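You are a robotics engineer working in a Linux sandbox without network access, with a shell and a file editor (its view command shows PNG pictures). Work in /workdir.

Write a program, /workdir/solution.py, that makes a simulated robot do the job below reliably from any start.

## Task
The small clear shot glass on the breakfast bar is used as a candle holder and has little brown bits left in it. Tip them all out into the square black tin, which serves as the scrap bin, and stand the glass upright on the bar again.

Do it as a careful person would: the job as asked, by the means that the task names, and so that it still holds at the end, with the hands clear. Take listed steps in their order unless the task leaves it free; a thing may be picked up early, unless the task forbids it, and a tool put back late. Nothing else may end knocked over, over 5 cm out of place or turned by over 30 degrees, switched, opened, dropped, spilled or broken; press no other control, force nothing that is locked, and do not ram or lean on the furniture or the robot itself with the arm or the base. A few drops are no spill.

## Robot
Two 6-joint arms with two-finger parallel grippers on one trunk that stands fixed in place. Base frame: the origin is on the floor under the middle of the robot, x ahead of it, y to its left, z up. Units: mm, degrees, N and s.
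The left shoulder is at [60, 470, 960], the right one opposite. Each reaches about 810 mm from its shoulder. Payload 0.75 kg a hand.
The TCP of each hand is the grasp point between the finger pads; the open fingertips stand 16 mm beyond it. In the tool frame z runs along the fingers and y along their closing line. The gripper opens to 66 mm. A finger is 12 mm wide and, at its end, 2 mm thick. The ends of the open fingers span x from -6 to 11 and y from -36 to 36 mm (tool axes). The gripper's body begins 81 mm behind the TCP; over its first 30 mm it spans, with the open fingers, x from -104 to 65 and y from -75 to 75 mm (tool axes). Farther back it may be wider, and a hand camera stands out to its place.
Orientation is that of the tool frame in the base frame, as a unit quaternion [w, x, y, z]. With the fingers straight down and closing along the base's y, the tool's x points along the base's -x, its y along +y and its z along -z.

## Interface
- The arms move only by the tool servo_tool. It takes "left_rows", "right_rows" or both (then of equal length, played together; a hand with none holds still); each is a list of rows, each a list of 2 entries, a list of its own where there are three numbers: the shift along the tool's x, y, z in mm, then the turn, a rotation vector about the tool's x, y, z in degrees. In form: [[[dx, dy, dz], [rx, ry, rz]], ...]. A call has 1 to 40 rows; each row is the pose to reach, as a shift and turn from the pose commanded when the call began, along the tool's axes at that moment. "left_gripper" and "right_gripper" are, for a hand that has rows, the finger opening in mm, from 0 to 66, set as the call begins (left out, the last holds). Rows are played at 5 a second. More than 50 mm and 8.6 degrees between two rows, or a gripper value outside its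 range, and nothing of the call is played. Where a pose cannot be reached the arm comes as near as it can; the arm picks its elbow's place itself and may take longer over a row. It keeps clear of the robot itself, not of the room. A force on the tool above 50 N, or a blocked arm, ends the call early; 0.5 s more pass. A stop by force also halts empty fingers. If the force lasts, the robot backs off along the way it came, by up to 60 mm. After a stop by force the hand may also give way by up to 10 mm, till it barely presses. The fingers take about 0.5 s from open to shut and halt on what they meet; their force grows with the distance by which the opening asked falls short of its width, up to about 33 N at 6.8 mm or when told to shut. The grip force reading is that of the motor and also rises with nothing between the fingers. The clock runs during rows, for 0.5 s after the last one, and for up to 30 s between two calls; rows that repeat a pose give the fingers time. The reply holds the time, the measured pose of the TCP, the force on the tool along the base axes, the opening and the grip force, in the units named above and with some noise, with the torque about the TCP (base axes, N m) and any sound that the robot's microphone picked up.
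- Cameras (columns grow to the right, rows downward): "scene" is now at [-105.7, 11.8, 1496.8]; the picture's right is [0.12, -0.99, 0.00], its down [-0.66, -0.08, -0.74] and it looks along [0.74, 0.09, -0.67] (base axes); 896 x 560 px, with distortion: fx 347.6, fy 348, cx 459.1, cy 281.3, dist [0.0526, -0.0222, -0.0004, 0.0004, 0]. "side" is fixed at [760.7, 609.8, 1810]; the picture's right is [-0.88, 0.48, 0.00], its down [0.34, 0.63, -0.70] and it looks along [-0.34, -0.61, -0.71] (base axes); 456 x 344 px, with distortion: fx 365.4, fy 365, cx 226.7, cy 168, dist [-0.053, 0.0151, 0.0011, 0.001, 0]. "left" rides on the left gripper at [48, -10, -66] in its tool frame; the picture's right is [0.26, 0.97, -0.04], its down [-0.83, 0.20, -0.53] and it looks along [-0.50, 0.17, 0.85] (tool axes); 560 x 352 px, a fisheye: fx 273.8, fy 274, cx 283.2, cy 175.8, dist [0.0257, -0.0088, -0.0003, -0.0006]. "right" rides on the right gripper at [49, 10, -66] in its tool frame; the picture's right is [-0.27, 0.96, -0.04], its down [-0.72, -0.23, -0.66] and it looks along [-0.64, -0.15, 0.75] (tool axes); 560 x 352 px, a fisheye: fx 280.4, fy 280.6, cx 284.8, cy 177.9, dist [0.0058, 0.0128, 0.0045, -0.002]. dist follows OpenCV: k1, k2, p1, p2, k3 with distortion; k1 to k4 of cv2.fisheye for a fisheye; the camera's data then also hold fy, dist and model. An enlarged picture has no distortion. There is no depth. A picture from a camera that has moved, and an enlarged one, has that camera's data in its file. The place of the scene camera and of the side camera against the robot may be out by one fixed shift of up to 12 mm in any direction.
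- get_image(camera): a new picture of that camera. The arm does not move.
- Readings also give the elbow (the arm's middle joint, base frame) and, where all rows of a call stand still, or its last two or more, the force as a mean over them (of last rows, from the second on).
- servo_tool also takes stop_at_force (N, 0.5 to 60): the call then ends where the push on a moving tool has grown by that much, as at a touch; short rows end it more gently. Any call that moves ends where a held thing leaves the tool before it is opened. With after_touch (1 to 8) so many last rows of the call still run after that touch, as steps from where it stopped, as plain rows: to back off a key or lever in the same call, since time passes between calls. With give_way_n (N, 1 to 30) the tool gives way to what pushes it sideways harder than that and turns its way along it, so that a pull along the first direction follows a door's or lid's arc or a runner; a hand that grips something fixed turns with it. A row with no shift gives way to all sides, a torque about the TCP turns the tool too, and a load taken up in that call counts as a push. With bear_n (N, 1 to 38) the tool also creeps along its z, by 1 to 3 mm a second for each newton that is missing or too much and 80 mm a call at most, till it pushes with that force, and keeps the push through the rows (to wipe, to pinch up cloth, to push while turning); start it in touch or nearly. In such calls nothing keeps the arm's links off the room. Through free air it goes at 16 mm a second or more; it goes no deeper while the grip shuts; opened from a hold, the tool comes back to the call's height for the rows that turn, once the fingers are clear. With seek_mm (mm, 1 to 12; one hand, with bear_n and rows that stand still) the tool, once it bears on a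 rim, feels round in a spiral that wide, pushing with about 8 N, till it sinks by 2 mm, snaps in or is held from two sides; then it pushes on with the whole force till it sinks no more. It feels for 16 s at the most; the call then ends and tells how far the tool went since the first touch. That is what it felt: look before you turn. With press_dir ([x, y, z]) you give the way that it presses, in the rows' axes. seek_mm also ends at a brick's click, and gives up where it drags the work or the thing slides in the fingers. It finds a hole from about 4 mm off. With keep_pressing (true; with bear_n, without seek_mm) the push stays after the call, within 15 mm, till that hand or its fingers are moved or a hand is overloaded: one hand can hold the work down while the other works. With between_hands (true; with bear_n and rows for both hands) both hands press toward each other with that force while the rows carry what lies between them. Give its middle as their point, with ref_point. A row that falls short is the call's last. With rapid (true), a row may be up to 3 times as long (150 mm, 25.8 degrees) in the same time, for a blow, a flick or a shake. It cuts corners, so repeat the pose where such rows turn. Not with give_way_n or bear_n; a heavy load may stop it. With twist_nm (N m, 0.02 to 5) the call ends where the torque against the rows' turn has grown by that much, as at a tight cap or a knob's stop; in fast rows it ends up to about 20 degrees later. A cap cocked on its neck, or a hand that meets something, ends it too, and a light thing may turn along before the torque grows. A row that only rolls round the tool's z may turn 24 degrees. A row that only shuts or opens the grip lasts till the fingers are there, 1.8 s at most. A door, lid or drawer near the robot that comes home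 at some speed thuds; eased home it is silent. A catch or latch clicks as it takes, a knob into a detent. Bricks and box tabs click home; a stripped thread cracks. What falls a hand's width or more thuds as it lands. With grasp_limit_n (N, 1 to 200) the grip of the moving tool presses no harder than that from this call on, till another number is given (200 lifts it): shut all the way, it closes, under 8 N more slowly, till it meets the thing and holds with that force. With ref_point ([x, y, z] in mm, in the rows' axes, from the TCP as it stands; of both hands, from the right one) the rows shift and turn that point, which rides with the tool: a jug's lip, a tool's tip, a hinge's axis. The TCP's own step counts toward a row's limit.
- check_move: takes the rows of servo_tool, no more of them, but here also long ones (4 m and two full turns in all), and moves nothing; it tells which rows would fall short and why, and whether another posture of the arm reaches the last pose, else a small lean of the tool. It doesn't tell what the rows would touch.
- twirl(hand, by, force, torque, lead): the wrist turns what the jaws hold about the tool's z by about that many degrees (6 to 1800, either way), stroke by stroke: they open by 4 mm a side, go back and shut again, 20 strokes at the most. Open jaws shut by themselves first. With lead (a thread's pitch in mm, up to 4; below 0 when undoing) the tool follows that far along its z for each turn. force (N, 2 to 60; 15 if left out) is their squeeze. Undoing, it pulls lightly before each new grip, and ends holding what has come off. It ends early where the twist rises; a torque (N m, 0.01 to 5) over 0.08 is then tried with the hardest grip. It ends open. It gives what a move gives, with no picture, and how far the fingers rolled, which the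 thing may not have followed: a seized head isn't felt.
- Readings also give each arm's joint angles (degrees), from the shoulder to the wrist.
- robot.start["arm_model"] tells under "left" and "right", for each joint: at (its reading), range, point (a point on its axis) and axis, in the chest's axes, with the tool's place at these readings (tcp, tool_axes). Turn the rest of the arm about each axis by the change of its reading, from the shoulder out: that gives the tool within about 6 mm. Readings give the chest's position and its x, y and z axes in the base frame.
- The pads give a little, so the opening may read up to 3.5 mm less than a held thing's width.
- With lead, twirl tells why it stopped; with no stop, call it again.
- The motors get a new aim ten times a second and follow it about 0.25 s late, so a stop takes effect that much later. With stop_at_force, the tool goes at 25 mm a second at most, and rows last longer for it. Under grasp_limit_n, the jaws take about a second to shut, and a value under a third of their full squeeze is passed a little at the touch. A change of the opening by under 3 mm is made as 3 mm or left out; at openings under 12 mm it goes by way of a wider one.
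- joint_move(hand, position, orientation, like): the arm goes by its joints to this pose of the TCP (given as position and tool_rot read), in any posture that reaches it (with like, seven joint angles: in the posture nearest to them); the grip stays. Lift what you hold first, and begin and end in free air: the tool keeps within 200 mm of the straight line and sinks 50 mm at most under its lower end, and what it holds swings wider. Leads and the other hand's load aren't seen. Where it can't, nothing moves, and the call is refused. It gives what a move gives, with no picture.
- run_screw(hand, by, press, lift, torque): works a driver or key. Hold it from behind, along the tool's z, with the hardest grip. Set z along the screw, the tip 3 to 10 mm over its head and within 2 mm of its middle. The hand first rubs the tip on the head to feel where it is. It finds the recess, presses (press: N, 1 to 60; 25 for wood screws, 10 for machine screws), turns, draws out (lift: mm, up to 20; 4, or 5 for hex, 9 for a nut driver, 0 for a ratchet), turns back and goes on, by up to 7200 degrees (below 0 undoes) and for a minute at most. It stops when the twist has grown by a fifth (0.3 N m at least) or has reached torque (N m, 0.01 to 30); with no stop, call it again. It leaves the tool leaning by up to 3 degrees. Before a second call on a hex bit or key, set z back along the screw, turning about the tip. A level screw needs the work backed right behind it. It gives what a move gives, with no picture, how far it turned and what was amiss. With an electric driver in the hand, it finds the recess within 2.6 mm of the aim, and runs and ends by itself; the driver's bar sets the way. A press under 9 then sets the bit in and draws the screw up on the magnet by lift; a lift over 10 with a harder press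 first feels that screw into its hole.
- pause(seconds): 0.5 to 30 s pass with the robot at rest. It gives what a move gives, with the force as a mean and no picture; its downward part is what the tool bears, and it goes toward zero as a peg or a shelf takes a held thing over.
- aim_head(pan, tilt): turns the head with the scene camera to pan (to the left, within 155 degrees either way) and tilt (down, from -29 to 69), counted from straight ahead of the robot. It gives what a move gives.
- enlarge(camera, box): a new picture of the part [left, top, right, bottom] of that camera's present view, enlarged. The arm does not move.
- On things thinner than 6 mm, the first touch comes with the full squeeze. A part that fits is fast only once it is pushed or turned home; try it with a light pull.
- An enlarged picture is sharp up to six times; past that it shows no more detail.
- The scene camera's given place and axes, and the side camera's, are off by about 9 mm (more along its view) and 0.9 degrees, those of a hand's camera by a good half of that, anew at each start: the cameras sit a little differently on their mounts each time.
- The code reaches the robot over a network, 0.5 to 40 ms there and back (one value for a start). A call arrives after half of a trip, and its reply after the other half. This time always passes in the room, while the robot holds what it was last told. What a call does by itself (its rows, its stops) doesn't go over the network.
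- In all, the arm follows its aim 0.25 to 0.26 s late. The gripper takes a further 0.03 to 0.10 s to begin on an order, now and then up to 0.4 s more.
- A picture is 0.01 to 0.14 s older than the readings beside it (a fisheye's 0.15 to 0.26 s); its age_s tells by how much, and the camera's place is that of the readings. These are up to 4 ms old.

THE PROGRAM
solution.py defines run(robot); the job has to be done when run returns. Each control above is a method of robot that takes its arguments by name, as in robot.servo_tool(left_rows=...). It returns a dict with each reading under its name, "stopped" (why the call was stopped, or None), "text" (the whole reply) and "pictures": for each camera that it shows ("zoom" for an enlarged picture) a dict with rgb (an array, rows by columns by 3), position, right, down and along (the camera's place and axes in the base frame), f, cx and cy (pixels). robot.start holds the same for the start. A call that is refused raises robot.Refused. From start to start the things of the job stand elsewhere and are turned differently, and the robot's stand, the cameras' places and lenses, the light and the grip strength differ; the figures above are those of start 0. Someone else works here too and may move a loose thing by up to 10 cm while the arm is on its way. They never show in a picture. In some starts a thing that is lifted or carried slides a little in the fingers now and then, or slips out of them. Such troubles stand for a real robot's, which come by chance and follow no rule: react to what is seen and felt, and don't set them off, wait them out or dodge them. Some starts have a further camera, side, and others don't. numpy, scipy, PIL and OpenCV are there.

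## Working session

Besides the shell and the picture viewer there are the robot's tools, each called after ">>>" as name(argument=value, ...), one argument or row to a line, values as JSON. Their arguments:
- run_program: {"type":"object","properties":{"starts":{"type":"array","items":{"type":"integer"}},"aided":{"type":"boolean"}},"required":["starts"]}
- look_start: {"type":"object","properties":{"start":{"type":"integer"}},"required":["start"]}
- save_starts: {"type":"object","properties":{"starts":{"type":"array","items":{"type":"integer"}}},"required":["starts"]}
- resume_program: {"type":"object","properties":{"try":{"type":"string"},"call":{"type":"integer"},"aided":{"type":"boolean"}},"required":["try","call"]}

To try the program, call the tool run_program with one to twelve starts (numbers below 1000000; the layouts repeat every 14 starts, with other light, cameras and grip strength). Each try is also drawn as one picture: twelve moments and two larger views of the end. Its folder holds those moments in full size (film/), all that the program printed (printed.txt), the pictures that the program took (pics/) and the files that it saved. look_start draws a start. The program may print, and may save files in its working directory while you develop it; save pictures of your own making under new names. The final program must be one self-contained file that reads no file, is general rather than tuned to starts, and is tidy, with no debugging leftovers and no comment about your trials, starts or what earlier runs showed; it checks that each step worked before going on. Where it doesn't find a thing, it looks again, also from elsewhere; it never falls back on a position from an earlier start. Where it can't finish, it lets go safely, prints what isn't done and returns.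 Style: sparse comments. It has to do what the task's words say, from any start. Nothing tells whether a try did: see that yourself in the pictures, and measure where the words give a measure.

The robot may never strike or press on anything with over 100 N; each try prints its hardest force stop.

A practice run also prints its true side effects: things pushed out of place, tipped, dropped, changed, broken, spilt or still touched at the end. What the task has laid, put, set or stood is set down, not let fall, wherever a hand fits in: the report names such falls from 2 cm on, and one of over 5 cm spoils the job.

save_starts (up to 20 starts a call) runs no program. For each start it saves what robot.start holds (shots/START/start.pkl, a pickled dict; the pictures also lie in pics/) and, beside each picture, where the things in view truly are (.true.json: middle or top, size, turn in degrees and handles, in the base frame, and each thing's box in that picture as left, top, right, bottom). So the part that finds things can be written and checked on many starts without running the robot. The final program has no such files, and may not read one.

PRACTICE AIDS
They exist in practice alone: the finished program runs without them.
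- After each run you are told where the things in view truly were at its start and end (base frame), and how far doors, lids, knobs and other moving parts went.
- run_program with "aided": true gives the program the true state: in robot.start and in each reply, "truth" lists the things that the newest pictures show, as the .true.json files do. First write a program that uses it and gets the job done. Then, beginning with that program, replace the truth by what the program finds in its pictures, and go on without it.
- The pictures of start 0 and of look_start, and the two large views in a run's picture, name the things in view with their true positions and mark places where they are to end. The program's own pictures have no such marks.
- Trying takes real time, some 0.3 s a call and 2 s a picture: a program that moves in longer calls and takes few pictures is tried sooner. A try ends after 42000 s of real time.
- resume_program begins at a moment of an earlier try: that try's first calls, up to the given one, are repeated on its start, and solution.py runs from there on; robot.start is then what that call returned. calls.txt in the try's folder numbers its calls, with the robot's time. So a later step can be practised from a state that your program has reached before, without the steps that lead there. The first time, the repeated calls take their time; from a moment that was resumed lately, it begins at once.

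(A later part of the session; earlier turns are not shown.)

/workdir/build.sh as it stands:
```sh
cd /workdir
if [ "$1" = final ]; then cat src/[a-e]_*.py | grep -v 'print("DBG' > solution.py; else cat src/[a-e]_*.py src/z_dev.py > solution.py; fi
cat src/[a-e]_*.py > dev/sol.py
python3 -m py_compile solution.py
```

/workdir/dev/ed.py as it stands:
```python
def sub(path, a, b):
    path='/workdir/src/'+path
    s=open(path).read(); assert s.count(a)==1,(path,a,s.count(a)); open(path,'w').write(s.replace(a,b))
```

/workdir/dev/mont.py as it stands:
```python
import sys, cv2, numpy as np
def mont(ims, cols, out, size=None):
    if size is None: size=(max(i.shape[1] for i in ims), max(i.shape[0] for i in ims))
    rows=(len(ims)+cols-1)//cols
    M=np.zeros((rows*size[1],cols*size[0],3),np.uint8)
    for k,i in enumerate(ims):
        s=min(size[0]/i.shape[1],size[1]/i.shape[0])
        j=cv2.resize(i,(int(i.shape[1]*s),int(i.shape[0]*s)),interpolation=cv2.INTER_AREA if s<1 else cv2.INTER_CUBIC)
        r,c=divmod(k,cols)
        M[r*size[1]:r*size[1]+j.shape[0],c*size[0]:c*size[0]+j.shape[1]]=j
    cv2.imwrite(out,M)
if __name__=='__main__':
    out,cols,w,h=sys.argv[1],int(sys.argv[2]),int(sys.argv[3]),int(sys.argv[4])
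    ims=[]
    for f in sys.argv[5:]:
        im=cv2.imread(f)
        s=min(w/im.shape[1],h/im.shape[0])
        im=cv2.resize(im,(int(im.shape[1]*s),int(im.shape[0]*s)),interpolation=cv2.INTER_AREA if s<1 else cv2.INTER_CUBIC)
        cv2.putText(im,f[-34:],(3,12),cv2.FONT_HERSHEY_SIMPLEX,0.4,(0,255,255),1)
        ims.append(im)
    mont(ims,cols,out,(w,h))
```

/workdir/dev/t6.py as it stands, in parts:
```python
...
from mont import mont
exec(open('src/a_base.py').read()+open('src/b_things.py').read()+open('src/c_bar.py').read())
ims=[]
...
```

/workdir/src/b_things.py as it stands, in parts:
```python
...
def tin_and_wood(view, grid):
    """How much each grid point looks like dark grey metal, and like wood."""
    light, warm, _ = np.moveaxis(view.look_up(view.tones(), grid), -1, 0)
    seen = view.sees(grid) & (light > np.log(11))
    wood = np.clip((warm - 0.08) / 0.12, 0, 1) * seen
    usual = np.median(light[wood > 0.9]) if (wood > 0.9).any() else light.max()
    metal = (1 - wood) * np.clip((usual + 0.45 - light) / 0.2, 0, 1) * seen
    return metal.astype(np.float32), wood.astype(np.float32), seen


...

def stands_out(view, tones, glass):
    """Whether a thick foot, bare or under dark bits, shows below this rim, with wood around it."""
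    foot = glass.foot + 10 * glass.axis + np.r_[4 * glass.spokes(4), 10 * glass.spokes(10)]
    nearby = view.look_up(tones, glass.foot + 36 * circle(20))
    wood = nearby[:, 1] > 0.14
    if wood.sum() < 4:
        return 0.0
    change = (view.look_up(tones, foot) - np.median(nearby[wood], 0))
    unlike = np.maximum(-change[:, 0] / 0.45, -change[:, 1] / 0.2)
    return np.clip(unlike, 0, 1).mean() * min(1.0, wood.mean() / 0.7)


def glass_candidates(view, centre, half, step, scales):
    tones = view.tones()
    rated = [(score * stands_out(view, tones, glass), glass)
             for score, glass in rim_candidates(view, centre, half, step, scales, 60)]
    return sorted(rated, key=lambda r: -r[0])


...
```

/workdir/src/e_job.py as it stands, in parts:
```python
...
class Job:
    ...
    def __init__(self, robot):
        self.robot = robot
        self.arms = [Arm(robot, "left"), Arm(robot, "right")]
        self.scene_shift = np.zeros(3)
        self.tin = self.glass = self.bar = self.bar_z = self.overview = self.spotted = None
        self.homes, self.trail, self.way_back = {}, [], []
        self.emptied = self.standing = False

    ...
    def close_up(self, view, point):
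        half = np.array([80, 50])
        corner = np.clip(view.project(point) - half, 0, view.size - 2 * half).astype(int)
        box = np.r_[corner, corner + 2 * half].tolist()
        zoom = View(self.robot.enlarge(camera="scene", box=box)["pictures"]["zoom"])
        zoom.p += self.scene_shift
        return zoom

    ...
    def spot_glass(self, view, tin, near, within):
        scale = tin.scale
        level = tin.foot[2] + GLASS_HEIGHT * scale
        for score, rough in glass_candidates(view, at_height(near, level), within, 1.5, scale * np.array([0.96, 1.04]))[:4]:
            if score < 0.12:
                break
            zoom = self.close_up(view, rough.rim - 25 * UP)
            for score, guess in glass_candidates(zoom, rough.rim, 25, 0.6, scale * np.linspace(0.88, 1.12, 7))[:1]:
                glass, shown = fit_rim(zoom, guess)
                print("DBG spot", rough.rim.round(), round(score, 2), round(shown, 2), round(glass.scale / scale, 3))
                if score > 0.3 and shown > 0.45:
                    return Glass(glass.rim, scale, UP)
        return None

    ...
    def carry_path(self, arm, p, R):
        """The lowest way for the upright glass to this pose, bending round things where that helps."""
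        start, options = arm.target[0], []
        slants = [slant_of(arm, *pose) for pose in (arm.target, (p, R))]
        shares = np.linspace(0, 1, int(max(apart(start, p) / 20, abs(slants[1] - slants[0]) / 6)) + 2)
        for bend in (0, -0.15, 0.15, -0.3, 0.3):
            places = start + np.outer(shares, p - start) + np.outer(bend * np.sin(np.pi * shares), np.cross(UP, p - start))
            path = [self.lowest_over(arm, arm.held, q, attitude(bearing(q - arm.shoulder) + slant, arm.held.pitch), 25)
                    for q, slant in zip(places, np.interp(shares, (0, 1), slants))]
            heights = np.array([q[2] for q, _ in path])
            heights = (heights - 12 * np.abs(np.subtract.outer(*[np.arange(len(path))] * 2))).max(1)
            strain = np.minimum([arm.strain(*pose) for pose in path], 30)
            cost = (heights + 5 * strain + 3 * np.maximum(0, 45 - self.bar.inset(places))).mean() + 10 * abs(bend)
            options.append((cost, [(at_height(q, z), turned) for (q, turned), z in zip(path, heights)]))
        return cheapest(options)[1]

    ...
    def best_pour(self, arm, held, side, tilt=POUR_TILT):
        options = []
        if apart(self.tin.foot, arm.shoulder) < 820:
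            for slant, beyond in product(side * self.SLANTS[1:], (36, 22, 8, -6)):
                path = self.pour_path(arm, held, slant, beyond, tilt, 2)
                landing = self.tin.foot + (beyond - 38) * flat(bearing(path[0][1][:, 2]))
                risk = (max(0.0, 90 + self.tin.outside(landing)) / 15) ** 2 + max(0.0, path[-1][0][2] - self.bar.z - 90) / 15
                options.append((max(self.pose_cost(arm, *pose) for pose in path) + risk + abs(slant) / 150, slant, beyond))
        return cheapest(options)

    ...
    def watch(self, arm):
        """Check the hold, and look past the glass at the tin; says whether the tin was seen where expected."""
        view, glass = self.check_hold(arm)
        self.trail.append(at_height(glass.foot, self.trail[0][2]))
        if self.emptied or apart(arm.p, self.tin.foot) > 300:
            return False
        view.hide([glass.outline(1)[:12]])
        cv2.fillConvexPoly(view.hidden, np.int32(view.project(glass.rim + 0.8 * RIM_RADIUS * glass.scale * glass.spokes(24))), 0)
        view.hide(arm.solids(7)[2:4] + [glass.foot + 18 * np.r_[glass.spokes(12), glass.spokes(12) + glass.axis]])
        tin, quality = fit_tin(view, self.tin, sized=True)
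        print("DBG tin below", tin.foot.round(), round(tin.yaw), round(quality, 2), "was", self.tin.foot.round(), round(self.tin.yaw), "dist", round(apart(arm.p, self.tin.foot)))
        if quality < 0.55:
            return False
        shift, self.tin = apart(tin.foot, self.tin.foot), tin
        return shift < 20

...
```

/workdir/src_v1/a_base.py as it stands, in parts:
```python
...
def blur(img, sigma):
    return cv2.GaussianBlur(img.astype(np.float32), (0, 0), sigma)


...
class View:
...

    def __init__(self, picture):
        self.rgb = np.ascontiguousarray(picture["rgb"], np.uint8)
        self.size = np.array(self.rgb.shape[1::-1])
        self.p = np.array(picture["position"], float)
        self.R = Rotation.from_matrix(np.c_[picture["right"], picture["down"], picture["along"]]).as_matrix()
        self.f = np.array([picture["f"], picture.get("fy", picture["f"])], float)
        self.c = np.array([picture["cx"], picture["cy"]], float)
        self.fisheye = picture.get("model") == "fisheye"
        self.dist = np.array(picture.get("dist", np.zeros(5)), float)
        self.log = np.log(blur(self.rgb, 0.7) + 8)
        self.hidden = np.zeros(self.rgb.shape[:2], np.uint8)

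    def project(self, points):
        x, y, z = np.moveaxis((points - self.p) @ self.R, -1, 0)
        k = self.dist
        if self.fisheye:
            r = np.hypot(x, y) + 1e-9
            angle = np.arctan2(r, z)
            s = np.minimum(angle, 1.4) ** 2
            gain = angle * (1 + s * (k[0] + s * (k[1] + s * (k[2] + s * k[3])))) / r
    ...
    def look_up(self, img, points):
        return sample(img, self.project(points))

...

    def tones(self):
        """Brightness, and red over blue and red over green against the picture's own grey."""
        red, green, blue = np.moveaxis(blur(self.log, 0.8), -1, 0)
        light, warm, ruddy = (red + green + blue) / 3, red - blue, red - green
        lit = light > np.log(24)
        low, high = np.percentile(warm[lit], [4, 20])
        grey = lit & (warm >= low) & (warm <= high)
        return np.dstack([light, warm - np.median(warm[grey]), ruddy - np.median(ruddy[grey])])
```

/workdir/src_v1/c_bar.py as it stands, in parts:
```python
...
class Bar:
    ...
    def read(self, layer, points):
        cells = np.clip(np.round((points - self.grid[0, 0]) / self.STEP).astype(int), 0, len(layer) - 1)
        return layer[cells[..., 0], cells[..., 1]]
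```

View /workdir/runs/009_start12/film.png

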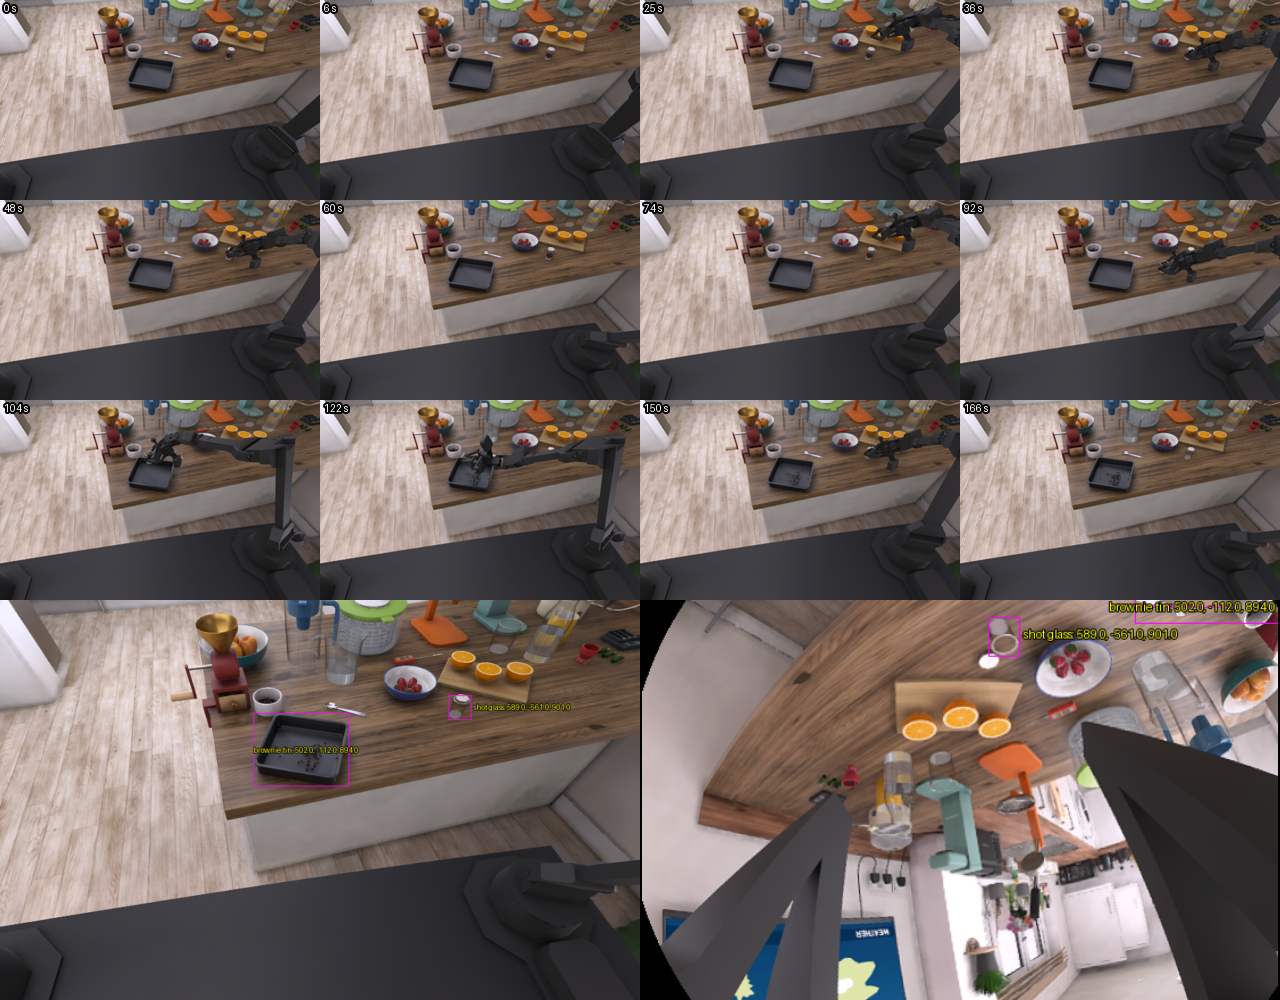

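```bash
cd /workdir; grep -v "sight\|pick [1-9]" runs/009_start12/dbg.txt | sed -n '12,200p' | cut -c1-120; grep -h "pour\|floor" runs/009_start{0,1,4}/dbg.txt
```

```text
 14  21.2    true [585.0, -560.0] [875.0, 928.0] 0
 14  21.2 map tin [ 508. -104.  872.] 69 0.972 glass [ 579. -550.  926.] shift [ -8.   7. -12.]
 14  21.2 plan 4.1 right 45 32 None
 18  26.5    true [585.0, -560.0] [875.0, 928.0] 0
 21  28.9    true [585.0, -560.0] [875.0, 928.0] 0
 24  31.6    true [585.0, -560.0] [875.0, 928.0] 0
 27  34.4    true [585.0, -560.0] [875.0, 928.0] 0
 27  34.4 pick 0 glass [ 586.8 -552.1  925.6] 0.957 miss [ 2.5 -0.7  1. ] lag [-0.3 -0.  -0.4]
 27  34.4 map tin [ 516. -106.  872.] 69 0.972 glass [ 587. -552.  926.] shift [ -0.   5. -12.]
 29  36.0    true [585.0, -559.0] [875.0, 929.0] 1
 29  36.0 hold [ 19.4   0.5 -17.3] 1.0 36.4 lag [ 0.   0.7 -0.4] foot 1
 32  38.6    true [581.0, -563.0] [874.0, 929.0] 2
 32  38.6 hold [ 4.   0.4 -8.5] 1.0 37.4 lag [-0.1 -1.1  2.5] foot 1
 32  38.6 PROBLEM the glass slid in the fingers
 34  40.0    true [579.0, -563.0] [887.0, 942.0] 2
 34  40.0 hold [ 3.9 -0.1 -8.6] 1.0 37.4 lag [-1.9 -1.3 -2.3] foot 14
 36  40.9    true [581.0, -562.0] [890.0, 945.0] 1
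 36  40.9 hold [ 4.1  0.2 -8.8] 1.0 37.4 lag [-1.1  1.   0.4] foot 17
 38  43.8 down -6 -2.2
 39  44.8 down -3 -2.1
 40  45.7 down 0 1.0
 41  46.8 down 3 3.9
 42  48.0 down 6 6.8
 43  48.0    true [583.0, -563.0] [875.0, 929.0] 2
 43  48.0 hold [ 4.2  0.  -8.6] 1.0 37.4 lag [1.4 0.1 6.8] foot 2
 47  53.1    true [583.0, -564.0] [875.0, 928.0] 0
 49  59.9    true [583.0, -564.0] [875.0, 928.0] 0
 50  59.9 spot [ 587. -554.  926.] 0.53 0.65 0.983
 50  59.9 map tin [ 516. -107.  872.] 69 0.986 glass [ 584. -555.  926.] shift [ -0.   5. -12.]
 50  59.9 plan 4.1 right 45 32 None
 53  70.2    true [583.0, -564.0] [875.0, 928.0] 0
 53  70.2 map tin [ 510. -107.  871.] 69 0.986 glass [ 578. -554.  925.] shift [ -6.   6. -13.]
 53  70.2 plan 4.1 right 45 32 None
 56  74.2    true [583.0, -564.0] [875.0, 928.0] 0
 59  76.5    true [583.0, -564.0] [875.0, 928.0] 0
 62  79.1    true [583.0, -564.0] [875.0, 928.0] 0
 65  81.9    true [583.0, -564.0] [875.0, 928.0] 0
 65  81.9 pick 0 glass [ 585.2 -555.4  925.7] 0.956 miss [1.8 0.6 1.4] lag [ 0.5 -1.3 -0.5]
 65  81.9 map tin [ 518. -108.  872.] 69 0.986 glass [ 585. -555.  926.] shift [  1.   5. -13.]
 67  83.5    true [583.0, -564.0] [875.0, 928.0] 0
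 67  83.5 hold [ 20.3   0.4 -17.9] 1.0 36.5 lag [-0.1 -1.  -1.3] foot 2
 70  86.2    true [583.0, -562.0] [889.0, 943.0] 1
 70  86.2 hold [ 20.    0.5 -17.7] 1.0 36.4 lag [-1.1  0.6  0.4] foot 16
 72  89.1    true [530.0, -470.0] [891.0, 947.0] 3
 72  89.1 hold [ 19.8   0.  -18.2] 1.0 35.6 lag [ 0.1 -2.   3. ] foot 19
 74  92.0    true [492.0, -373.0] [888.0, 945.0] 5
 74  92.0 hold [ 19.1  -0.3 -19.8] 1.0 34.9 lag [ 1.1 -1.1 -0. ] foot 17
 74  92.0 tin below [499. -28. 872.] 77 0.57 was [ 518. -108.  872.] 69 dist 257
 76  95.0    true [575.0, -280.0] [881.0, 939.0] 4
 76  95.0 hold [ 19.3  -0.2 -19.8] 1.0 34.9 lag [-3.7 -0.7 -6.8] foot 10
 76  95.0 tin below [490. -83. 872.] 68 0.98 was [499. -28. 872.] 77 dist 255
 79  97.5    true [578.0, -279.0] [896.0, 953.0] 4
 79  97.5 hold [ 19.1  -0.1 -19.7] 1.0 34.9 lag [-0.7  0.5  0.6] foot 23
 79  97.5 tin below [494. -82. 872.] 68 1.0 was [490. -83. 872.] 68 dist 207
 81  98.8    true [580.0, -278.0] [908.0, 965.0] 4
 81  98.8 hold [ 19.2  -0.4 -19.6] 1.0 34.9 lag [1.  1.4 0.9] foot 36
 81  98.8 tin below [497. -81. 872.] 67 0.83 was [494. -82. 872.] 68 dist 206
 83 101.7    true [614.0, -165.0] [936.0, 992.0] 4
 83 101.7 hold [ 19.3  -0.3 -19.8] 1.0 34.9 lag [-2.1  0.4 -6.1] foot 62
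 83 101.7 tin below [496. -94. 872.] 64 0.74 was [497. -81. 872.] 67 dist 140
 85 103.9    true [549.0, -105.0] [934.0, 991.0] 4
 85 103.9 hold [ 19.2  -0.2 -19.8] 1.0 34.9 lag [-4.1  0.1 -7.3] foot 61
 85 103.9 tin below [ 495. -103.  872.] 65 0.81 was [496. -94. 872.] 64 dist 51
 87 106.0    true [513.0, -80.0] [942.0, 998.0] 3
 87 106.0 hold [ 17.7  -0.4 -23.5] 0.97 34.4 lag [ 0.4 -0.8 -1. ] foot 69
 87 106.0 tin below [ 492. -105.  872.] 65 0.83 was [ 495. -103.  872.] 65 dist 36
 87 106.0 pour 3.9 [22, 36] [79, 81, 83, 83, 82, 82, 84, 85, 84, 83, 80, 77, 73, 78, 87, 95, 103, 110, 116]
 89 113.1 lag [-1.2  0.5 -0.8] 34.0
 91 123.1 lag [ 4.8 -3.8  0. ] 34.0
 94 134.0    true [509.0, -82.0] [932.0, 988.0] 4
 94 134.0 hold [ 16.8  -0.1 -24.5] 0.85 33.8 lag [-0.3 -0.1  3.1] foot 59
 94 134.0 floor 0.003 [-0.01 -0.    1.  ] [-0.02  0.01  1.  ]
 96 135.6    true [507.0, -82.0] [939.0, 995.0] 3
 96 135.6 hold [ 16.5  -0.1 -24.9] 0.87 33.8 lag [-1.5  0.5 -2.7] foot 66
 98 138.4    true [482.0, -184.0] [944.0, 1000.0] 3
 98 138.4 hold [ 16.9  -0.4 -24.6] 0.83 33.8 lag [-0.6  1.1  3. ] foot 71
100 141.2    true [471.0, -291.0] [921.0, 978.0] 4
100 141.2 hold [ 16.4  -0.3 -24.6] 0.9 33.8 lag [ 1.9 -0.3  5.7] foot 49
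102 143.4    true [510.0, -382.0] [893.0, 950.0] 4
102 143.4 hold [ 16.8  -0.1 -24.5] 0.87 33.8 lag [ 1.9 -0.6  5.6] foot 22
104 145.2    true [549.0, -470.0] [889.0, 946.0] 4
104 145.2 hold [ 16.7  -0.3 -24.7] 0.9 33.8 lag [2.5 0.2 1.9] foot 18
106 147.0    true [584.0, -559.0] [890.0, 946.0] 3
106 147.0 hold [ 16.6  -0.  -24.8] 0.87 33.8 lag [-1.6  0.1  1.6] foot 18
108 149.5 down -6 1.3
109 150.7 down -3 0.9
110 151.8 down 0 1.6
111 152.9 down 3 4.3
112 154.1 down 6 7.3
113 154.1    true [588.0, -560.0] [874.0, 931.0] 4
113 154.1 hold [ 16.9  -0.3 -24.6] 0.85 33.8 lag [ 3.1 -1.1  7.3] foot 3
117 159.6    true [589.0, -561.0] [875.0, 928.0] 0
118 166.4 PRINT Done: the bits are tipped into the tin and the glass stands on the bar.
 50  57.6 pour 3.2 [-22, 36] [94, 96, 97, 97, 96, 93, 90, 88, 88, 87, 84, 83, 84, 86, 88, 94, 101, 108, 115]
 57  84.9 floor 0.001 [0.   0.02 1.  ] [-0.    0.01  1.  ]
112 146.9 pour 3.8 [14, 22] [85, 87, 88, 88, 86, 83, 83, 85, 84, 83, 82, 81, 80, 82, 88, 93, 98, 103, 108]
118 172.0 floor 0.0 [ 0.03 -0.    1.  ] [-0.    0.02  1.  ]
 42  54.8 pour 3.6 [32, 36] [82, 85, 86, 86, 86, 84, 83, 84, 84, 83, 80, 77, 74, 77, 80, 88, 97, 105, 112]
 49  82.2 floor 0.002 [-0.01 -0.01  1.  ] [-0.01  0.    1.  ]
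```

```bash
cd /workdir && python3 - <<'E'
import sys; sys.path.insert(0,'dev')
from ed import sub
sub('e_job.py','self.bar.z - 90) / 15','self.bar.z - 118) / 15')
sub('e_job.py','.mean() + 10 * abs(bend)','.mean() + 35 * abs(bend)')
sub('e_job.py','self.tin.foot) > 300:','self.tin.foot) > 270:')
sub('e_job.py','if quality < 0.55:','if quality < 0.62:')
E
sh build.sh
```

```text
(no output)
```

>>> run_program(
  starts=[2,3,5,6,7,8,9,10,11,13,26,32],
  aided=true,
)

```text
start 2: the program ran to its end; ended at 52 s after 59 calls; force stops 0; side effects: none; picture: runs/010_start2/film.png
truly, at the start (base frame, mm): shot glass middle [661.0, -147.0, 951.0], turned -27.0 degrees; brownie tin middle [371.0, 165.0, 943.0], turned 104.0 degrees; coffee mill crank middle [367.0, 583.0, 985.0], turned to 0.0 degrees (shut 0.0, open 360.0); grounds drawer middle [450.0, 491.0, 945.0], slid to 0.0 (shut 0.0, open 77.0); bean ramekin middle [522.0, 283.0, 946.0], turned -39.0 degrees; apple middle [619.0, 622.0, 966.0], turned -41.0 degrees; water jug middle [667.0, 342.0, 997.0], turned 174.0 degrees; fruit bowl middle [660.0, 634.0, 959.0], turned -44.0 degrees
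truly, at the end (base frame, mm): shot glass middle [661.0, -147.0, 951.0], turned -27.0 degrees; brownie tin middle [371.0, 165.0, 943.0], turned 104.0 degrees; coffee mill crank middle [367.0, 583.0, 985.0], turned to 0.0 degrees (shut 0.0, open 360.0)
truly, parts that move: coffee mill crank turns from 0 (shut) to 360 (open) degrees: 0 at the start, 0 to 0 on the way, 0 at the end; grounds drawer slides from 0 (shut) to 77 (open) mm: 0 at the start, 0 to 0 on the way, 0 at the end
Not done: the glass was not found standing on the bar

start 3: the program ran to its end; ended at 53 s after 60 calls; force stops 0; side effects: none; picture: runs/010_start3/film.png
truly, at the start (base frame, mm): shot glass middle [377.0, -586.0, 973.0], turned 102.0 degrees; brownie tin middle [365.0, -142.0, 966.0], turned -171.0 degrees; teaspoon middle [519.0, -308.0, 949.0], turned 13.0 degrees
truly, at the end (base frame, mm): shot glass middle [377.0, -586.0, 973.0], turned 102.0 degrees; brownie tin middle [365.0, -142.0, 966.0], turned -171.0 degrees; tealight middle [410.0, -762.0, 953.0], turned -133.0 degrees
truly, parts that move: coffee mill crank turns from 0 (shut) to 360 (open) degrees: 0 at the start, 0 to 0 on the way, 0 at the end
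Not done: the glass was not found standing on the bar

start 5: the program ran to its end; ended at 54 s after 64 calls; force stops 0; side effects: none; picture: runs/010_start5/film.png
truly, at the start (base frame, mm): shot glass middle [730.0, -347.0, 898.0], turned -79.0 degrees; brownie tin middle [458.0, -134.0, 891.0], turned -146.0 degrees; coffee mill crank middle [482.0, 288.0, 930.0], turned to 0.0 degrees (shut 0.0, open 360.0)
truly, at the end (base frame, mm): shot glass middle [730.0, -347.0, 898.0], turned -79.0 degrees; brownie tin middle [458.0, -134.0, 891.0], turned -146.0 degrees
truly, parts that move: coffee mill crank turns from 0 (shut) to 360 (open) degrees: 0 at the start, 0 to 0 on the way, 0 at the end
Not done: the glass was not found standing on the bar

start 6: the program ran to its end; ended at 98 s after 68 calls; force stops 0; side effects: none; picture: runs/010_start6/film.png
truly, at the start (base frame, mm): shot glass middle [618.0, -372.0, 988.0], turned -155.0 degrees; brownie tin middle [524.0, -60.0, 980.0], turned 96.0 degrees; tealight middle [585.0, -583.0, 967.0], turned -43.0 degrees
truly, at the end (base frame, mm): shot glass middle [620.0, -376.0, 988.0], turned -155.0 degrees; brownie tin middle [524.0, -60.0, 980.0], turned 96.0 degrees
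truly, parts that move: grounds drawer slides from 0 (shut) to 79 (open) mm: 0 at the start, 0 to 0 on the way, 0 at the end; coffee mill crank turns from 0 (shut) to 360 (open) degrees: 0 at the start, 0 to 0 on the way, 0 at the end
Done: the bits are tipped into the tin and the glass stands on the bar.

start 7: the program ran to its end; ended at 134 s after 105 calls; force stops 0; side effects: none; picture: runs/010_start7/film.png
truly, at the start (base frame, mm): shot glass middle [552.0, -494.0, 991.0], turned -111.0 degrees; brownie tin middle [495.0, -15.0, 983.0], turned -22.0 degrees; tealight middle [538.0, -588.0, 970.0], turned 99.0 degrees
truly, at the end (base frame, mm): shot glass middle [559.0, -496.0, 991.0], turned -111.0 degrees; brownie tin middle [495.0, -15.0, 983.0], turned -22.0 degrees; tealight middle [538.0, -588.0, 970.0], turned 99.0 degrees
truly, parts that move: grounds drawer slides from 0 (shut) to 79 (open) mm: 0 at the start, 0 to 0 on the way, 0 at the end; coffee mill crank turns from 0 (shut) to 360 (open) degrees: 0 at the start, 0 to 0 on the way, 0 at the end
Done: the bits are tipped into the tin and the glass stands on the bar.

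start 8: the program ran to its end; ended at 120 s after 75 calls; force stops 0; side effects: none; picture: runs/010_start8/film.png
truly, at the start (base frame, mm): shot glass middle [727.0, -199.0, 904.0], turned -72.0 degrees; brownie tin middle [524.0, -22.0, 897.0], turned -42.0 degrees; coffee mill crank middle [485.0, 446.0, 936.0], turned to 0.0 degrees (shut 0.0, open 360.0); grounds drawer middle [557.0, 355.0, 898.0], slid to 0.0 (shut 0.0, open 72.0)
truly, at the end (base frame, mm): shot glass middle [730.0, -199.0, 904.0], turned -69.0 degrees; brownie tin middle [524.0, -22.0, 897.0], turned -42.0 degrees; coffee mill crank middle [485.0, 446.0, 936.0], turned to 0.0 degrees (shut 0.0, open 360.0); grounds drawer middle [557.0, 355.0, 898.0], slid to 0.0 (shut 0.0, open 72.0)
truly, parts that move: coffee mill crank turns from 0 (shut) to 360 (open) degrees: 0 at the start, 0 to 0 on the way, 0 at the end; grounds drawer slides from 0 (shut) to 72 (open) mm: 0 at the start, 0 to 0 on the way, 0 at the end
Done: the bits are tipped into the tin and the glass stands on the bar.

start 9: the program ran to its end; ended at 95 s after 62 calls; force stops 0; side effects: none; picture: runs/010_start9/film.png
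truly, at the start (base frame, mm): shot glass middle [427.0, -673.0, 884.0], turned -116.0 degrees; brownie tin middle [400.0, -426.0, 877.0], turned 40.0 degrees; teaspoon middle [558.0, -445.0, 862.0], turned 10.0 degrees; strawberry middle [578.0, -590.0, 876.0], turned 131.0 degrees; bean ramekin middle [598.0, -329.0, 879.0], turned -36.0 degrees; strawberry middle [572.0, -617.0, 876.0], turned -157.0 degrees
truly, at the end (base frame, mm): shot glass middle [430.0, -674.0, 884.0], turned -116.0 degrees; brownie tin middle [400.0, -426.0, 877.0], turned 40.0 degrees
truly, parts that move: grounds drawer slides from 0 (shut) to 70 (open) mm: 0 at the start, 0 to 0 on the way, 0 at the end; coffee mill crank turns from 0 (shut) to 360 (open) degrees: 0 at the start, 0 to 0 on the way, 0 at the end
Done: the bits are tipped into the tin and the glass stands on the bar.

start 10: the program ran to its end; ended at 93 s after 59 calls; force stops 0; side effects: none; picture: runs/010_start10/film.png
truly, at the start (base frame, mm): shot glass middle [465.0, -692.0, 864.0], turned -94.0 degrees; brownie tin middle [366.0, -445.0, 857.0], turned 4.0 degrees; tealight middle [436.0, -793.0, 845.0], turned -113.0 degrees
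truly, at the end (base frame, mm): shot glass middle [467.0, -695.0, 864.0], turned -96.0 degrees; brownie tin middle [366.0, -445.0, 857.0], turned 4.0 degrees
truly, parts that move: grounds drawer slides from 0 (shut) to 69 (open) mm: 0 at the start, 0 to 0 on the way, 0 at the end; coffee mill crank turns from 0 (shut) to 360 (open) degrees: 0 at the start, 0 to 0 on the way, 0 at the end
Done: the bits are tipped into the tin and the glass stands on the bar.

start 11: the program ran to its end; ended at 129 s after 88 calls; force stops 0; side effects: none; picture: runs/010_start11/film.png
truly, at the start (base frame, mm): shot glass middle [770.0, -250.0, 895.0], turned 119.0 degrees; brownie tin middle [465.0, 15.0, 888.0], turned -14.0 degrees; coffee mill crank middle [457.0, 413.0, 927.0], turned to 0.0 degrees (shut 0.0, open 360.0); grounds drawer middle [534.0, 326.0, 889.0], slid to 0.0 (shut 0.0, open 72.0)
truly, at the end (base frame, mm): shot glass middle [772.0, -249.0, 895.0], turned 119.0 degrees; brownie tin middle [465.0, 15.0, 888.0], turned -14.0 degrees; coffee mill crank middle [457.0, 413.0, 927.0], turned to 0.0 degrees (shut 0.0, open 360.0); grounds drawer middle [534.0, 326.0, 889.0], slid to 0.0 (shut 0.0, open 72.0)
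truly, parts that move: coffee mill crank turns from 0 (shut) to 360 (open) degrees: 0 at the start, 0 to 0 on the way, 0 at the end; grounds drawer slides from 0 (shut) to 72 (open) mm: 0 at the start, 0 to 0 on the way, 0 at the end
Done: the bits are tipped into the tin and the glass stands on the bar.

start 13: the program ran to its end; ended at 97 s after 63 calls; force stops 0; side effects: none; picture: runs/010_start13/film.png
truly, at the start (base frame, mm): shot glass middle [500.0, -535.0, 870.0], turned 2.0 degrees; brownie tin middle [436.0, -326.0, 863.0], turned -36.0 degrees
truly, at the end (base frame, mm): shot glass middle [502.0, -535.0, 870.0], turned 1.0 degrees; brownie tin middle [436.0, -326.0, 863.0], turned -36.0 degrees
truly, parts that move: grounds drawer slides from 0 (shut) to 70 (open) mm: 0 at the start, 0 to 0 on the way, 0 at the end
Done: the bits are tipped into the tin and the glass stands on the bar.

start 26: the program ran to its end; ended at 106 s after 69 calls; force stops 0; side effects: none; picture: runs/010_start26/film.png
truly, at the start (base frame, mm): shot glass middle [585.0, -561.0, 901.0], turned 115.0 degrees; brownie tin middle [502.0, -112.0, 894.0], turned 68.0 degrees
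truly, at the end (base frame, mm): shot glass middle [588.0, -560.0, 901.0], turned 113.0 degrees; brownie tin middle [502.0, -112.0, 894.0], turned 68.0 degrees
truly, parts that move: grounds drawer slides from 0 (shut) to 72 (open) mm: 0 at the start, 0 to 0 on the way, 0 at the end; coffee mill crank turns from 0 (shut) to 360 (open) degrees: 0 at the start, 0 to 0 on the way, 0 at the end
Done: the bits are tipped into the tin and the glass stands on the bar.

start 32: the program ran to its end; ended at 113 s after 69 calls; force stops 0; side effects: none; picture: runs/010_start32/film.png
truly, at the start (base frame, mm): shot glass middle [529.0, 454.0, 899.0], turned -96.0 degrees; brownie tin middle [367.0, 641.0, 892.0], turned 144.0 degrees
truly, at the end (base frame, mm): shot glass middle [531.0, 441.0, 899.0], turned -132.0 degrees; brownie tin middle [367.0, 641.0, 892.0], turned 144.0 degrees
truly, parts that move: grounds drawer slides from 0 (shut) to 72 (open) mm: 0 at the start, 0 to 0 on the way, 0 at the end
Done: the bits are tipped into the tin and the glass stands on the bar.
```

```bash
cd /workdir; for s in 2 3 5; do echo == $s; grep spot runs/010_start$s/dbg.txt | head -9; done; grep -H "PROBLEM\|MOVED\|TEXT" runs/010_*/dbg.txt | cut -c1-170; for s in 6 7 8 9 10 11 13 26 32; do grep -h "spot" runs/010_start$s/dbg.txt | head -3; done;  python3 dev/mont.py /tmp/m.png 3 520 330 runs/010_start{2,3,5}/pics/*scene.png --help 2>/dev/null; python3 dev/mont.py /tmp/m.png 3 520 330 $(for s in 2 3 5; do ls runs/010_start$s/pics/*scene.png | sed -n 2p; done) $(for s in 2 3 5; do ls runs/010_start$s/pics/*zoom.png | head -1; done)
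```

```text
== 2
  2   0.0 spot [ 642. -147.  999.] 0.0 0.85 0.965
  3   0.0 spot [689. 102. 999.] 0.24 0.3 1.055
  4   0.0 spot [246. 209. 999.] 0.22 0.38 0.971
  5   0.0 spot [687. 147. 999.] 0.29 0.32 0.905
  9   4.6 spot [ 641. -146.  999.] 0.0 0.85 0.963
 10   4.6 spot [246. 208. 999.] 0.24 0.33 1.039
 11   4.6 spot [686. 104. 999.] 0.33 0.35 0.903
 12   4.6 spot [687. 148. 999.] 0.16 0.27 1.147
 18  12.2 spot [ 643. -152. 1000.] 0.0 0.85 0.968
== 3
  4   4.5 spot [ 371. -594. 1024.] 0.0 0.87 0.974
  5   4.5 spot [ 249.  -84. 1024.] 0.2 0.33 1.018
  6   4.5 spot [ 543. -484. 1024.] 0.27 0.27 0.879
  7   4.5 spot [ 518. -517. 1024.] 0.32 0.4 0.836
 10   7.1 spot [ 373. -594. 1023.] 0.0 0.87 0.979
 11   7.1 spot [ 250.  -84. 1023.] 0.21 0.3 1.03
 12   7.1 spot [ 520. -518. 1023.] 0.34 0.35 0.842
 13   7.1 spot [ 274. -242. 1023.] 0.21 0.33 0.842
 19  14.4 spot [ 375. -594. 1022.] 0.0 0.75 0.973
== 5
  4   4.5 spot [ 741. -348.  921.] 0.0 0.87 1.015
  5   4.5 spot [ 765. -174.  921.] 0.37 0.37 0.967
  6   4.5 spot [ 346. -114.  921.] 0.22 0.35 0.962
  7   4.5 spot [ -47. -713.  921.] 0.29 0.35 0.944
 10   7.0 spot [ 740. -349.  922.] 0.0 0.88 1.012
 11   7.0 spot [ 347. -115.  922.] 0.17 0.37 1.008
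 12   7.0 spot [ 764. -175.  922.] 0.38 0.42 0.967
 13   7.0 spot [ -40. -721.  922.] 0.3 0.28 0.929
 19  14.4 spot [ 741. -351.  921.] 0.0 0.88 1.012
runs/010_start2/dbg.txt: 59  51.3 PROBLEM the glass was not found standing on the bar
runs/010_start3/dbg.txt: 60  52.5 PROBLEM the glass was not found standing on the bar
runs/010_start5/dbg.txt: 64  52.8 PROBLEM the glass was not found standing on the bar
  2   0.0 spot [ 586. -361. 1036.] 1.0 0.87 0.941
  9  12.5 spot [ 585. -360. 1036.] 1.0 0.88 0.941
  2   0.0 spot [ 518. -484. 1045.] 0.0 0.77 0.968
  3   0.0 spot [ 959.   93. 1045.] 0.19 0.28 1.056
  4   0.0 spot [ 668. -438. 1045.] 0.28 0.27 0.889
  4   5.9 spot [ 767. -208.  926.] 0.99 0.97 1.025
 11  20.8 spot [ 766. -207.  926.] 0.98 0.95 1.024
  2   0.0 spot [ 418. -666.  918.] 1.0 0.98 0.987
  2   0.0 spot [ 495. -721.  877.] 1.0 0.93 1.036
  9  14.7 spot [ 495. -720.  877.] 1.0 0.97 1.036
  4   5.5 spot [ 740. -245.  937.] 1.0 0.92 0.967
 11  20.3 spot [ 741. -246.  937.] 1.0 0.92 0.967
  4   4.3 spot [ 496. -498.  900.] 0.98 0.98 0.982
 10  15.2 spot [ 496. -497.  900.] 0.98 0.97 0.982
  4   4.5 spot [ 588. -532.  952.] 0.64 0.68 0.955
  4   4.5 spot [504. 439. 942.] 1.0 1.0 0.961
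 12  21.9 spot [499. 437. 945.] 1.0 0.98 0.951
```

View /tmp/m.png

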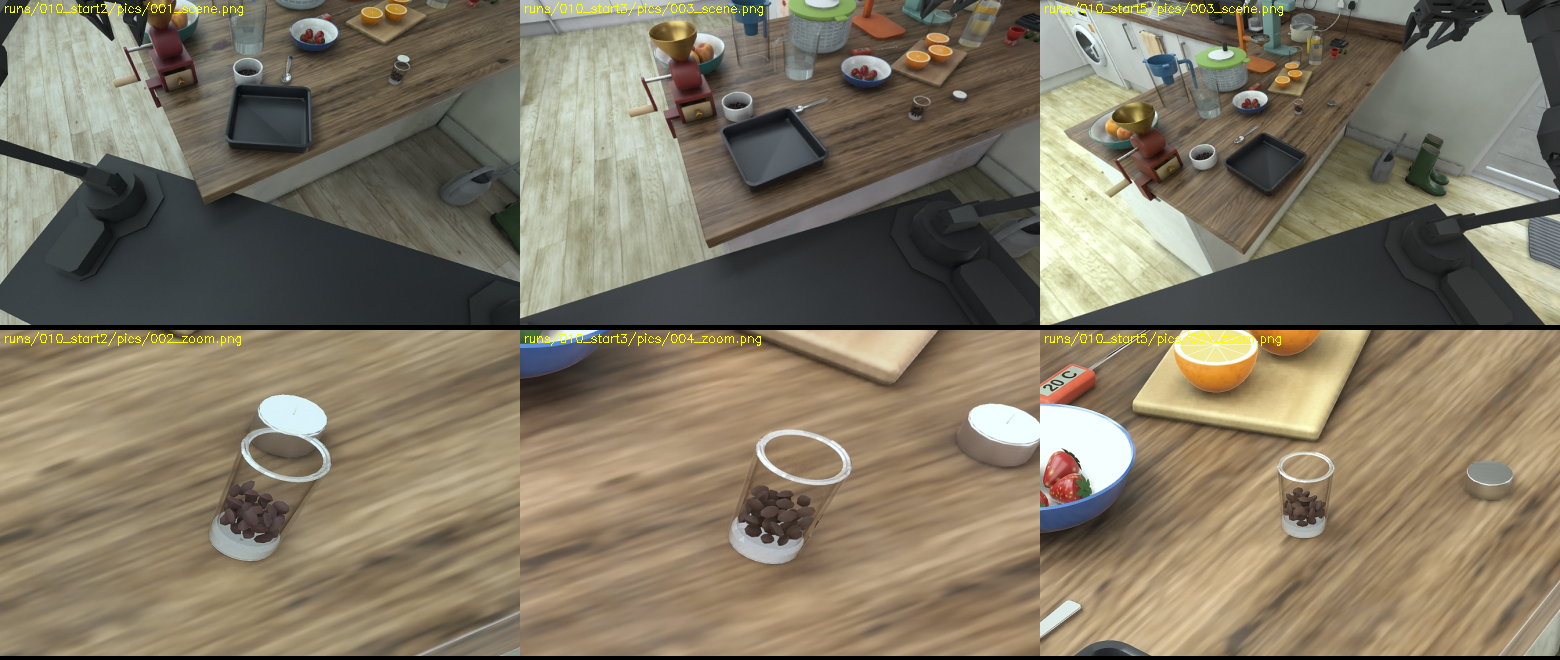

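```bash
cd /workdir && python3 - <<'E'
import sys; sys.path.insert(0,'dev')
from ed import sub
s=open('src/a_base.py').read()
s=s[:s.index('    def tones(self):')].rstrip()+'\n'
open('src/a_base.py','w').write(s)
sub('a_base.py','def __init__(self, picture):','def __init__(self, picture, grey=None):')
sub('a_base.py','''        self.hidden = np.zeros(self.rgb.shape[:2], np.uint8)
''','''        self.hidden = np.zeros(self.rgb.shape[:2], np.uint8)
        # Tones are brightness, red over blue and red over green, the last two against the picture's grey.
        tones = blur(self.log, 0.8) @ np.float32([[1 / 3, 1, 1], [1 / 3, 0, -1], [1 / 3, -1, 0]])
        if grey is None:
            lit = tones[tones[..., 0] >= min(np.log(24), np.median(tones[..., 0]))]
            low, high = np.percentile(lit[:, 1], [4, 20])
            grey = np.median(lit[(lit[:, 1] >= low) & (lit[:, 1] <= high)], 0) * np.float32([0, 1, 1])
        self.grey, self.tones = grey, tones - grey
''')
for f in 'b_things.py','c_bar.py':
    s=open('src/'+f).read().replace('view.tones()','view.tones'); open('src/'+f,'w').write(s)
sub('b_things.py','def stands_out(view, tones, glass):','def stands_out(view, glass):')
sub('b_things.py','nearby = view.look_up(tones,','nearby = view.look_up(view.tones,')
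sub('b_things.py','change = (view.look_up(tones, foot) - np.median(nearby[wood], 0))','change = view.look_up(view.tones, foot) - np.median(nearby[wood], 0)')
sub('b_things.py','''    tones = view.tones
    rated = [(score * stands_out(view, tones, glass), glass)''','''    rated = [(score * stands_out(view, glass), glass)''')
sub('e_job.py','["pictures"]["zoom"])','["pictures"]["zoom"], view.grey)')
sub('e_job.py','if score > 0.3 and shown > 0.45:','if score > 0.3 and shown > 0.5:')
E
sh build.sh; grep -v "sight\|pick [1-9]\|spot" runs/010_start32/dbg.txt | sed -n '14,200p' | cut -c1-120
```

```text
 15  31.2 plan 2.5 left 45 45 None
 18  34.4    true [529.0, 454.0] [873.0, 926.0] 0
 21  36.9    true [529.0, 454.0] [873.0, 926.0] 0
 25  40.5    true [529.0, 454.0] [873.0, 926.0] 0
 28  43.4    true [529.0, 454.0] [873.0, 926.0] 0
 28  43.4 pick 0 glass [533.7 460.2 926.5] 0.952 miss [ 4.9 -1.6  1.2] lag [-1.6 -1.  -0.3]
 31  45.5    true [529.0, 454.0] [873.0, 926.0] 0
 31  45.5 pick 0 glass [533.8 460.4 926.9] 0.95 miss [-0.1  1.7  0. ] lag [ 0.2 -1.5  0.5]
 31  45.5 map tin [387. 647. 873.] 53 0.979 glass [534. 460. 927.] shift [ 35.  26. -18.]
 33  47.9    true [533.0, 449.0] [871.0, 929.0] 5
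 33  47.9 hold [ 17.9   0.5 -18.2] 1.0 35.5 lag [ 2.5 -3.5  1. ] foot 3
 36  50.3    true [532.0, 452.0] [887.0, 945.0] 4
 36  50.3 hold [ 17.9   0.4 -18.3] 1.0 35.5 lag [ 0.6 -1.3  1.8] foot 18
 36  50.3 tin below [355. 669. 873.] 60 0.0 was [387. 647. 873.] 53 dist 239
 38  53.1    true [483.0, 537.0] [938.0, 996.0] 4
 38  53.1 hold [ 18.    0.4 -18.4] 0.97 35.5 lag [ 0.3 -1.6  0.6] foot 68
 38  53.1 tin below [377. 666. 873.] 55 0.0 was [387. 647. 873.] 53 dist 143
 40  55.1    true [435.0, 621.0] [938.0, 995.0] 4
 40  55.1 hold [ 17.7   0.2 -18.2] 0.95 35.5 lag [ 1.5 -1.9 -0.2] foot 67
 40  55.1 tin below [367. 652. 873.] 53 0.6 was [387. 647. 873.] 53 dist 53
 42  56.6    true [404.0, 674.0] [939.0, 996.0] 4
 42  56.6 hold [ 17.9   0.5 -18.6] 1.0 35.5 lag [-0.8 -0.3 -0.6] foot 68
 42  56.6 tin below [355. 657. 873.] 51 0.78 was [387. 647. 873.] 53 dist 35
 44  58.4    true [351.0, 641.0] [939.0, 997.0] 4
 44  58.4 hold [ 17.9   0.2 -18.3] 1.0 35.5 lag [1.7 0.5 2. ] foot 70
 44  58.4 tin below [355. 651. 873.] 52 0.92 was [355. 657. 873.] 51 dist 13
 44  58.4 pour 2.2 [32, 36] [82, 84, 85, 86, 86, 84, 83, 84, 84, 83, 80, 77, 76, 79, 81, 89, 99, 109, 118]
 46  65.9 lag [-0.8  1.4  3.3] 33.9
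 48  75.6 lag [ 2.7 -2.7 -0.8] 33.9
 51  86.5    true [368.0, 678.0] [939.0, 997.0] 5
 51  86.5 hold [ 24.5   0.4 -30.4] 0.98 33.0 lag [-0.7  2.   0.5] foot 69
 51  86.5 floor 0.001 [-0.01 -0.02  1.  ] [0.01 0.   1.  ]
 53  88.4    true [422.0, 600.0] [938.0, 995.0] 5
 53  88.4 hold [ 24.7   0.4 -30.6] 0.95 33.0 lag [-1.   0.7 -0.9] foot 67
 55  90.4    true [478.0, 523.0] [924.0, 982.0] 4
 55  90.4 hold [ 24.9   0.4 -30.4] 1.0 33.0 lag [ 0.9 -0.6 -2. ] foot 53
 57  92.8    true [529.0, 450.0] [888.0, 944.0] 4
 57  92.8 hold [ 24.1   0.4 -30.8] 1.0 33.0 lag [-0.6  1.3  0.3] foot 16
 59  95.3 down -6 1.6
 60  96.4 down -3 1.0
 61  97.6 down 0 0.7
 62  98.9 down 3 3.6
 63 100.1 down 6 6.8
 64 100.1    true [531.0, 449.0] [872.0, 929.0] 4
 64 100.1 hold [ 24.5   0.8 -30.5] 1.0 33.0 lag [2.5 0.7 6.8] foot 2
 68 105.7    true [531.0, 441.0] [873.0, 926.0] 0
 69 113.1 PRINT Done: the bits are tipped into the tin and the glass stands on the bar.
```

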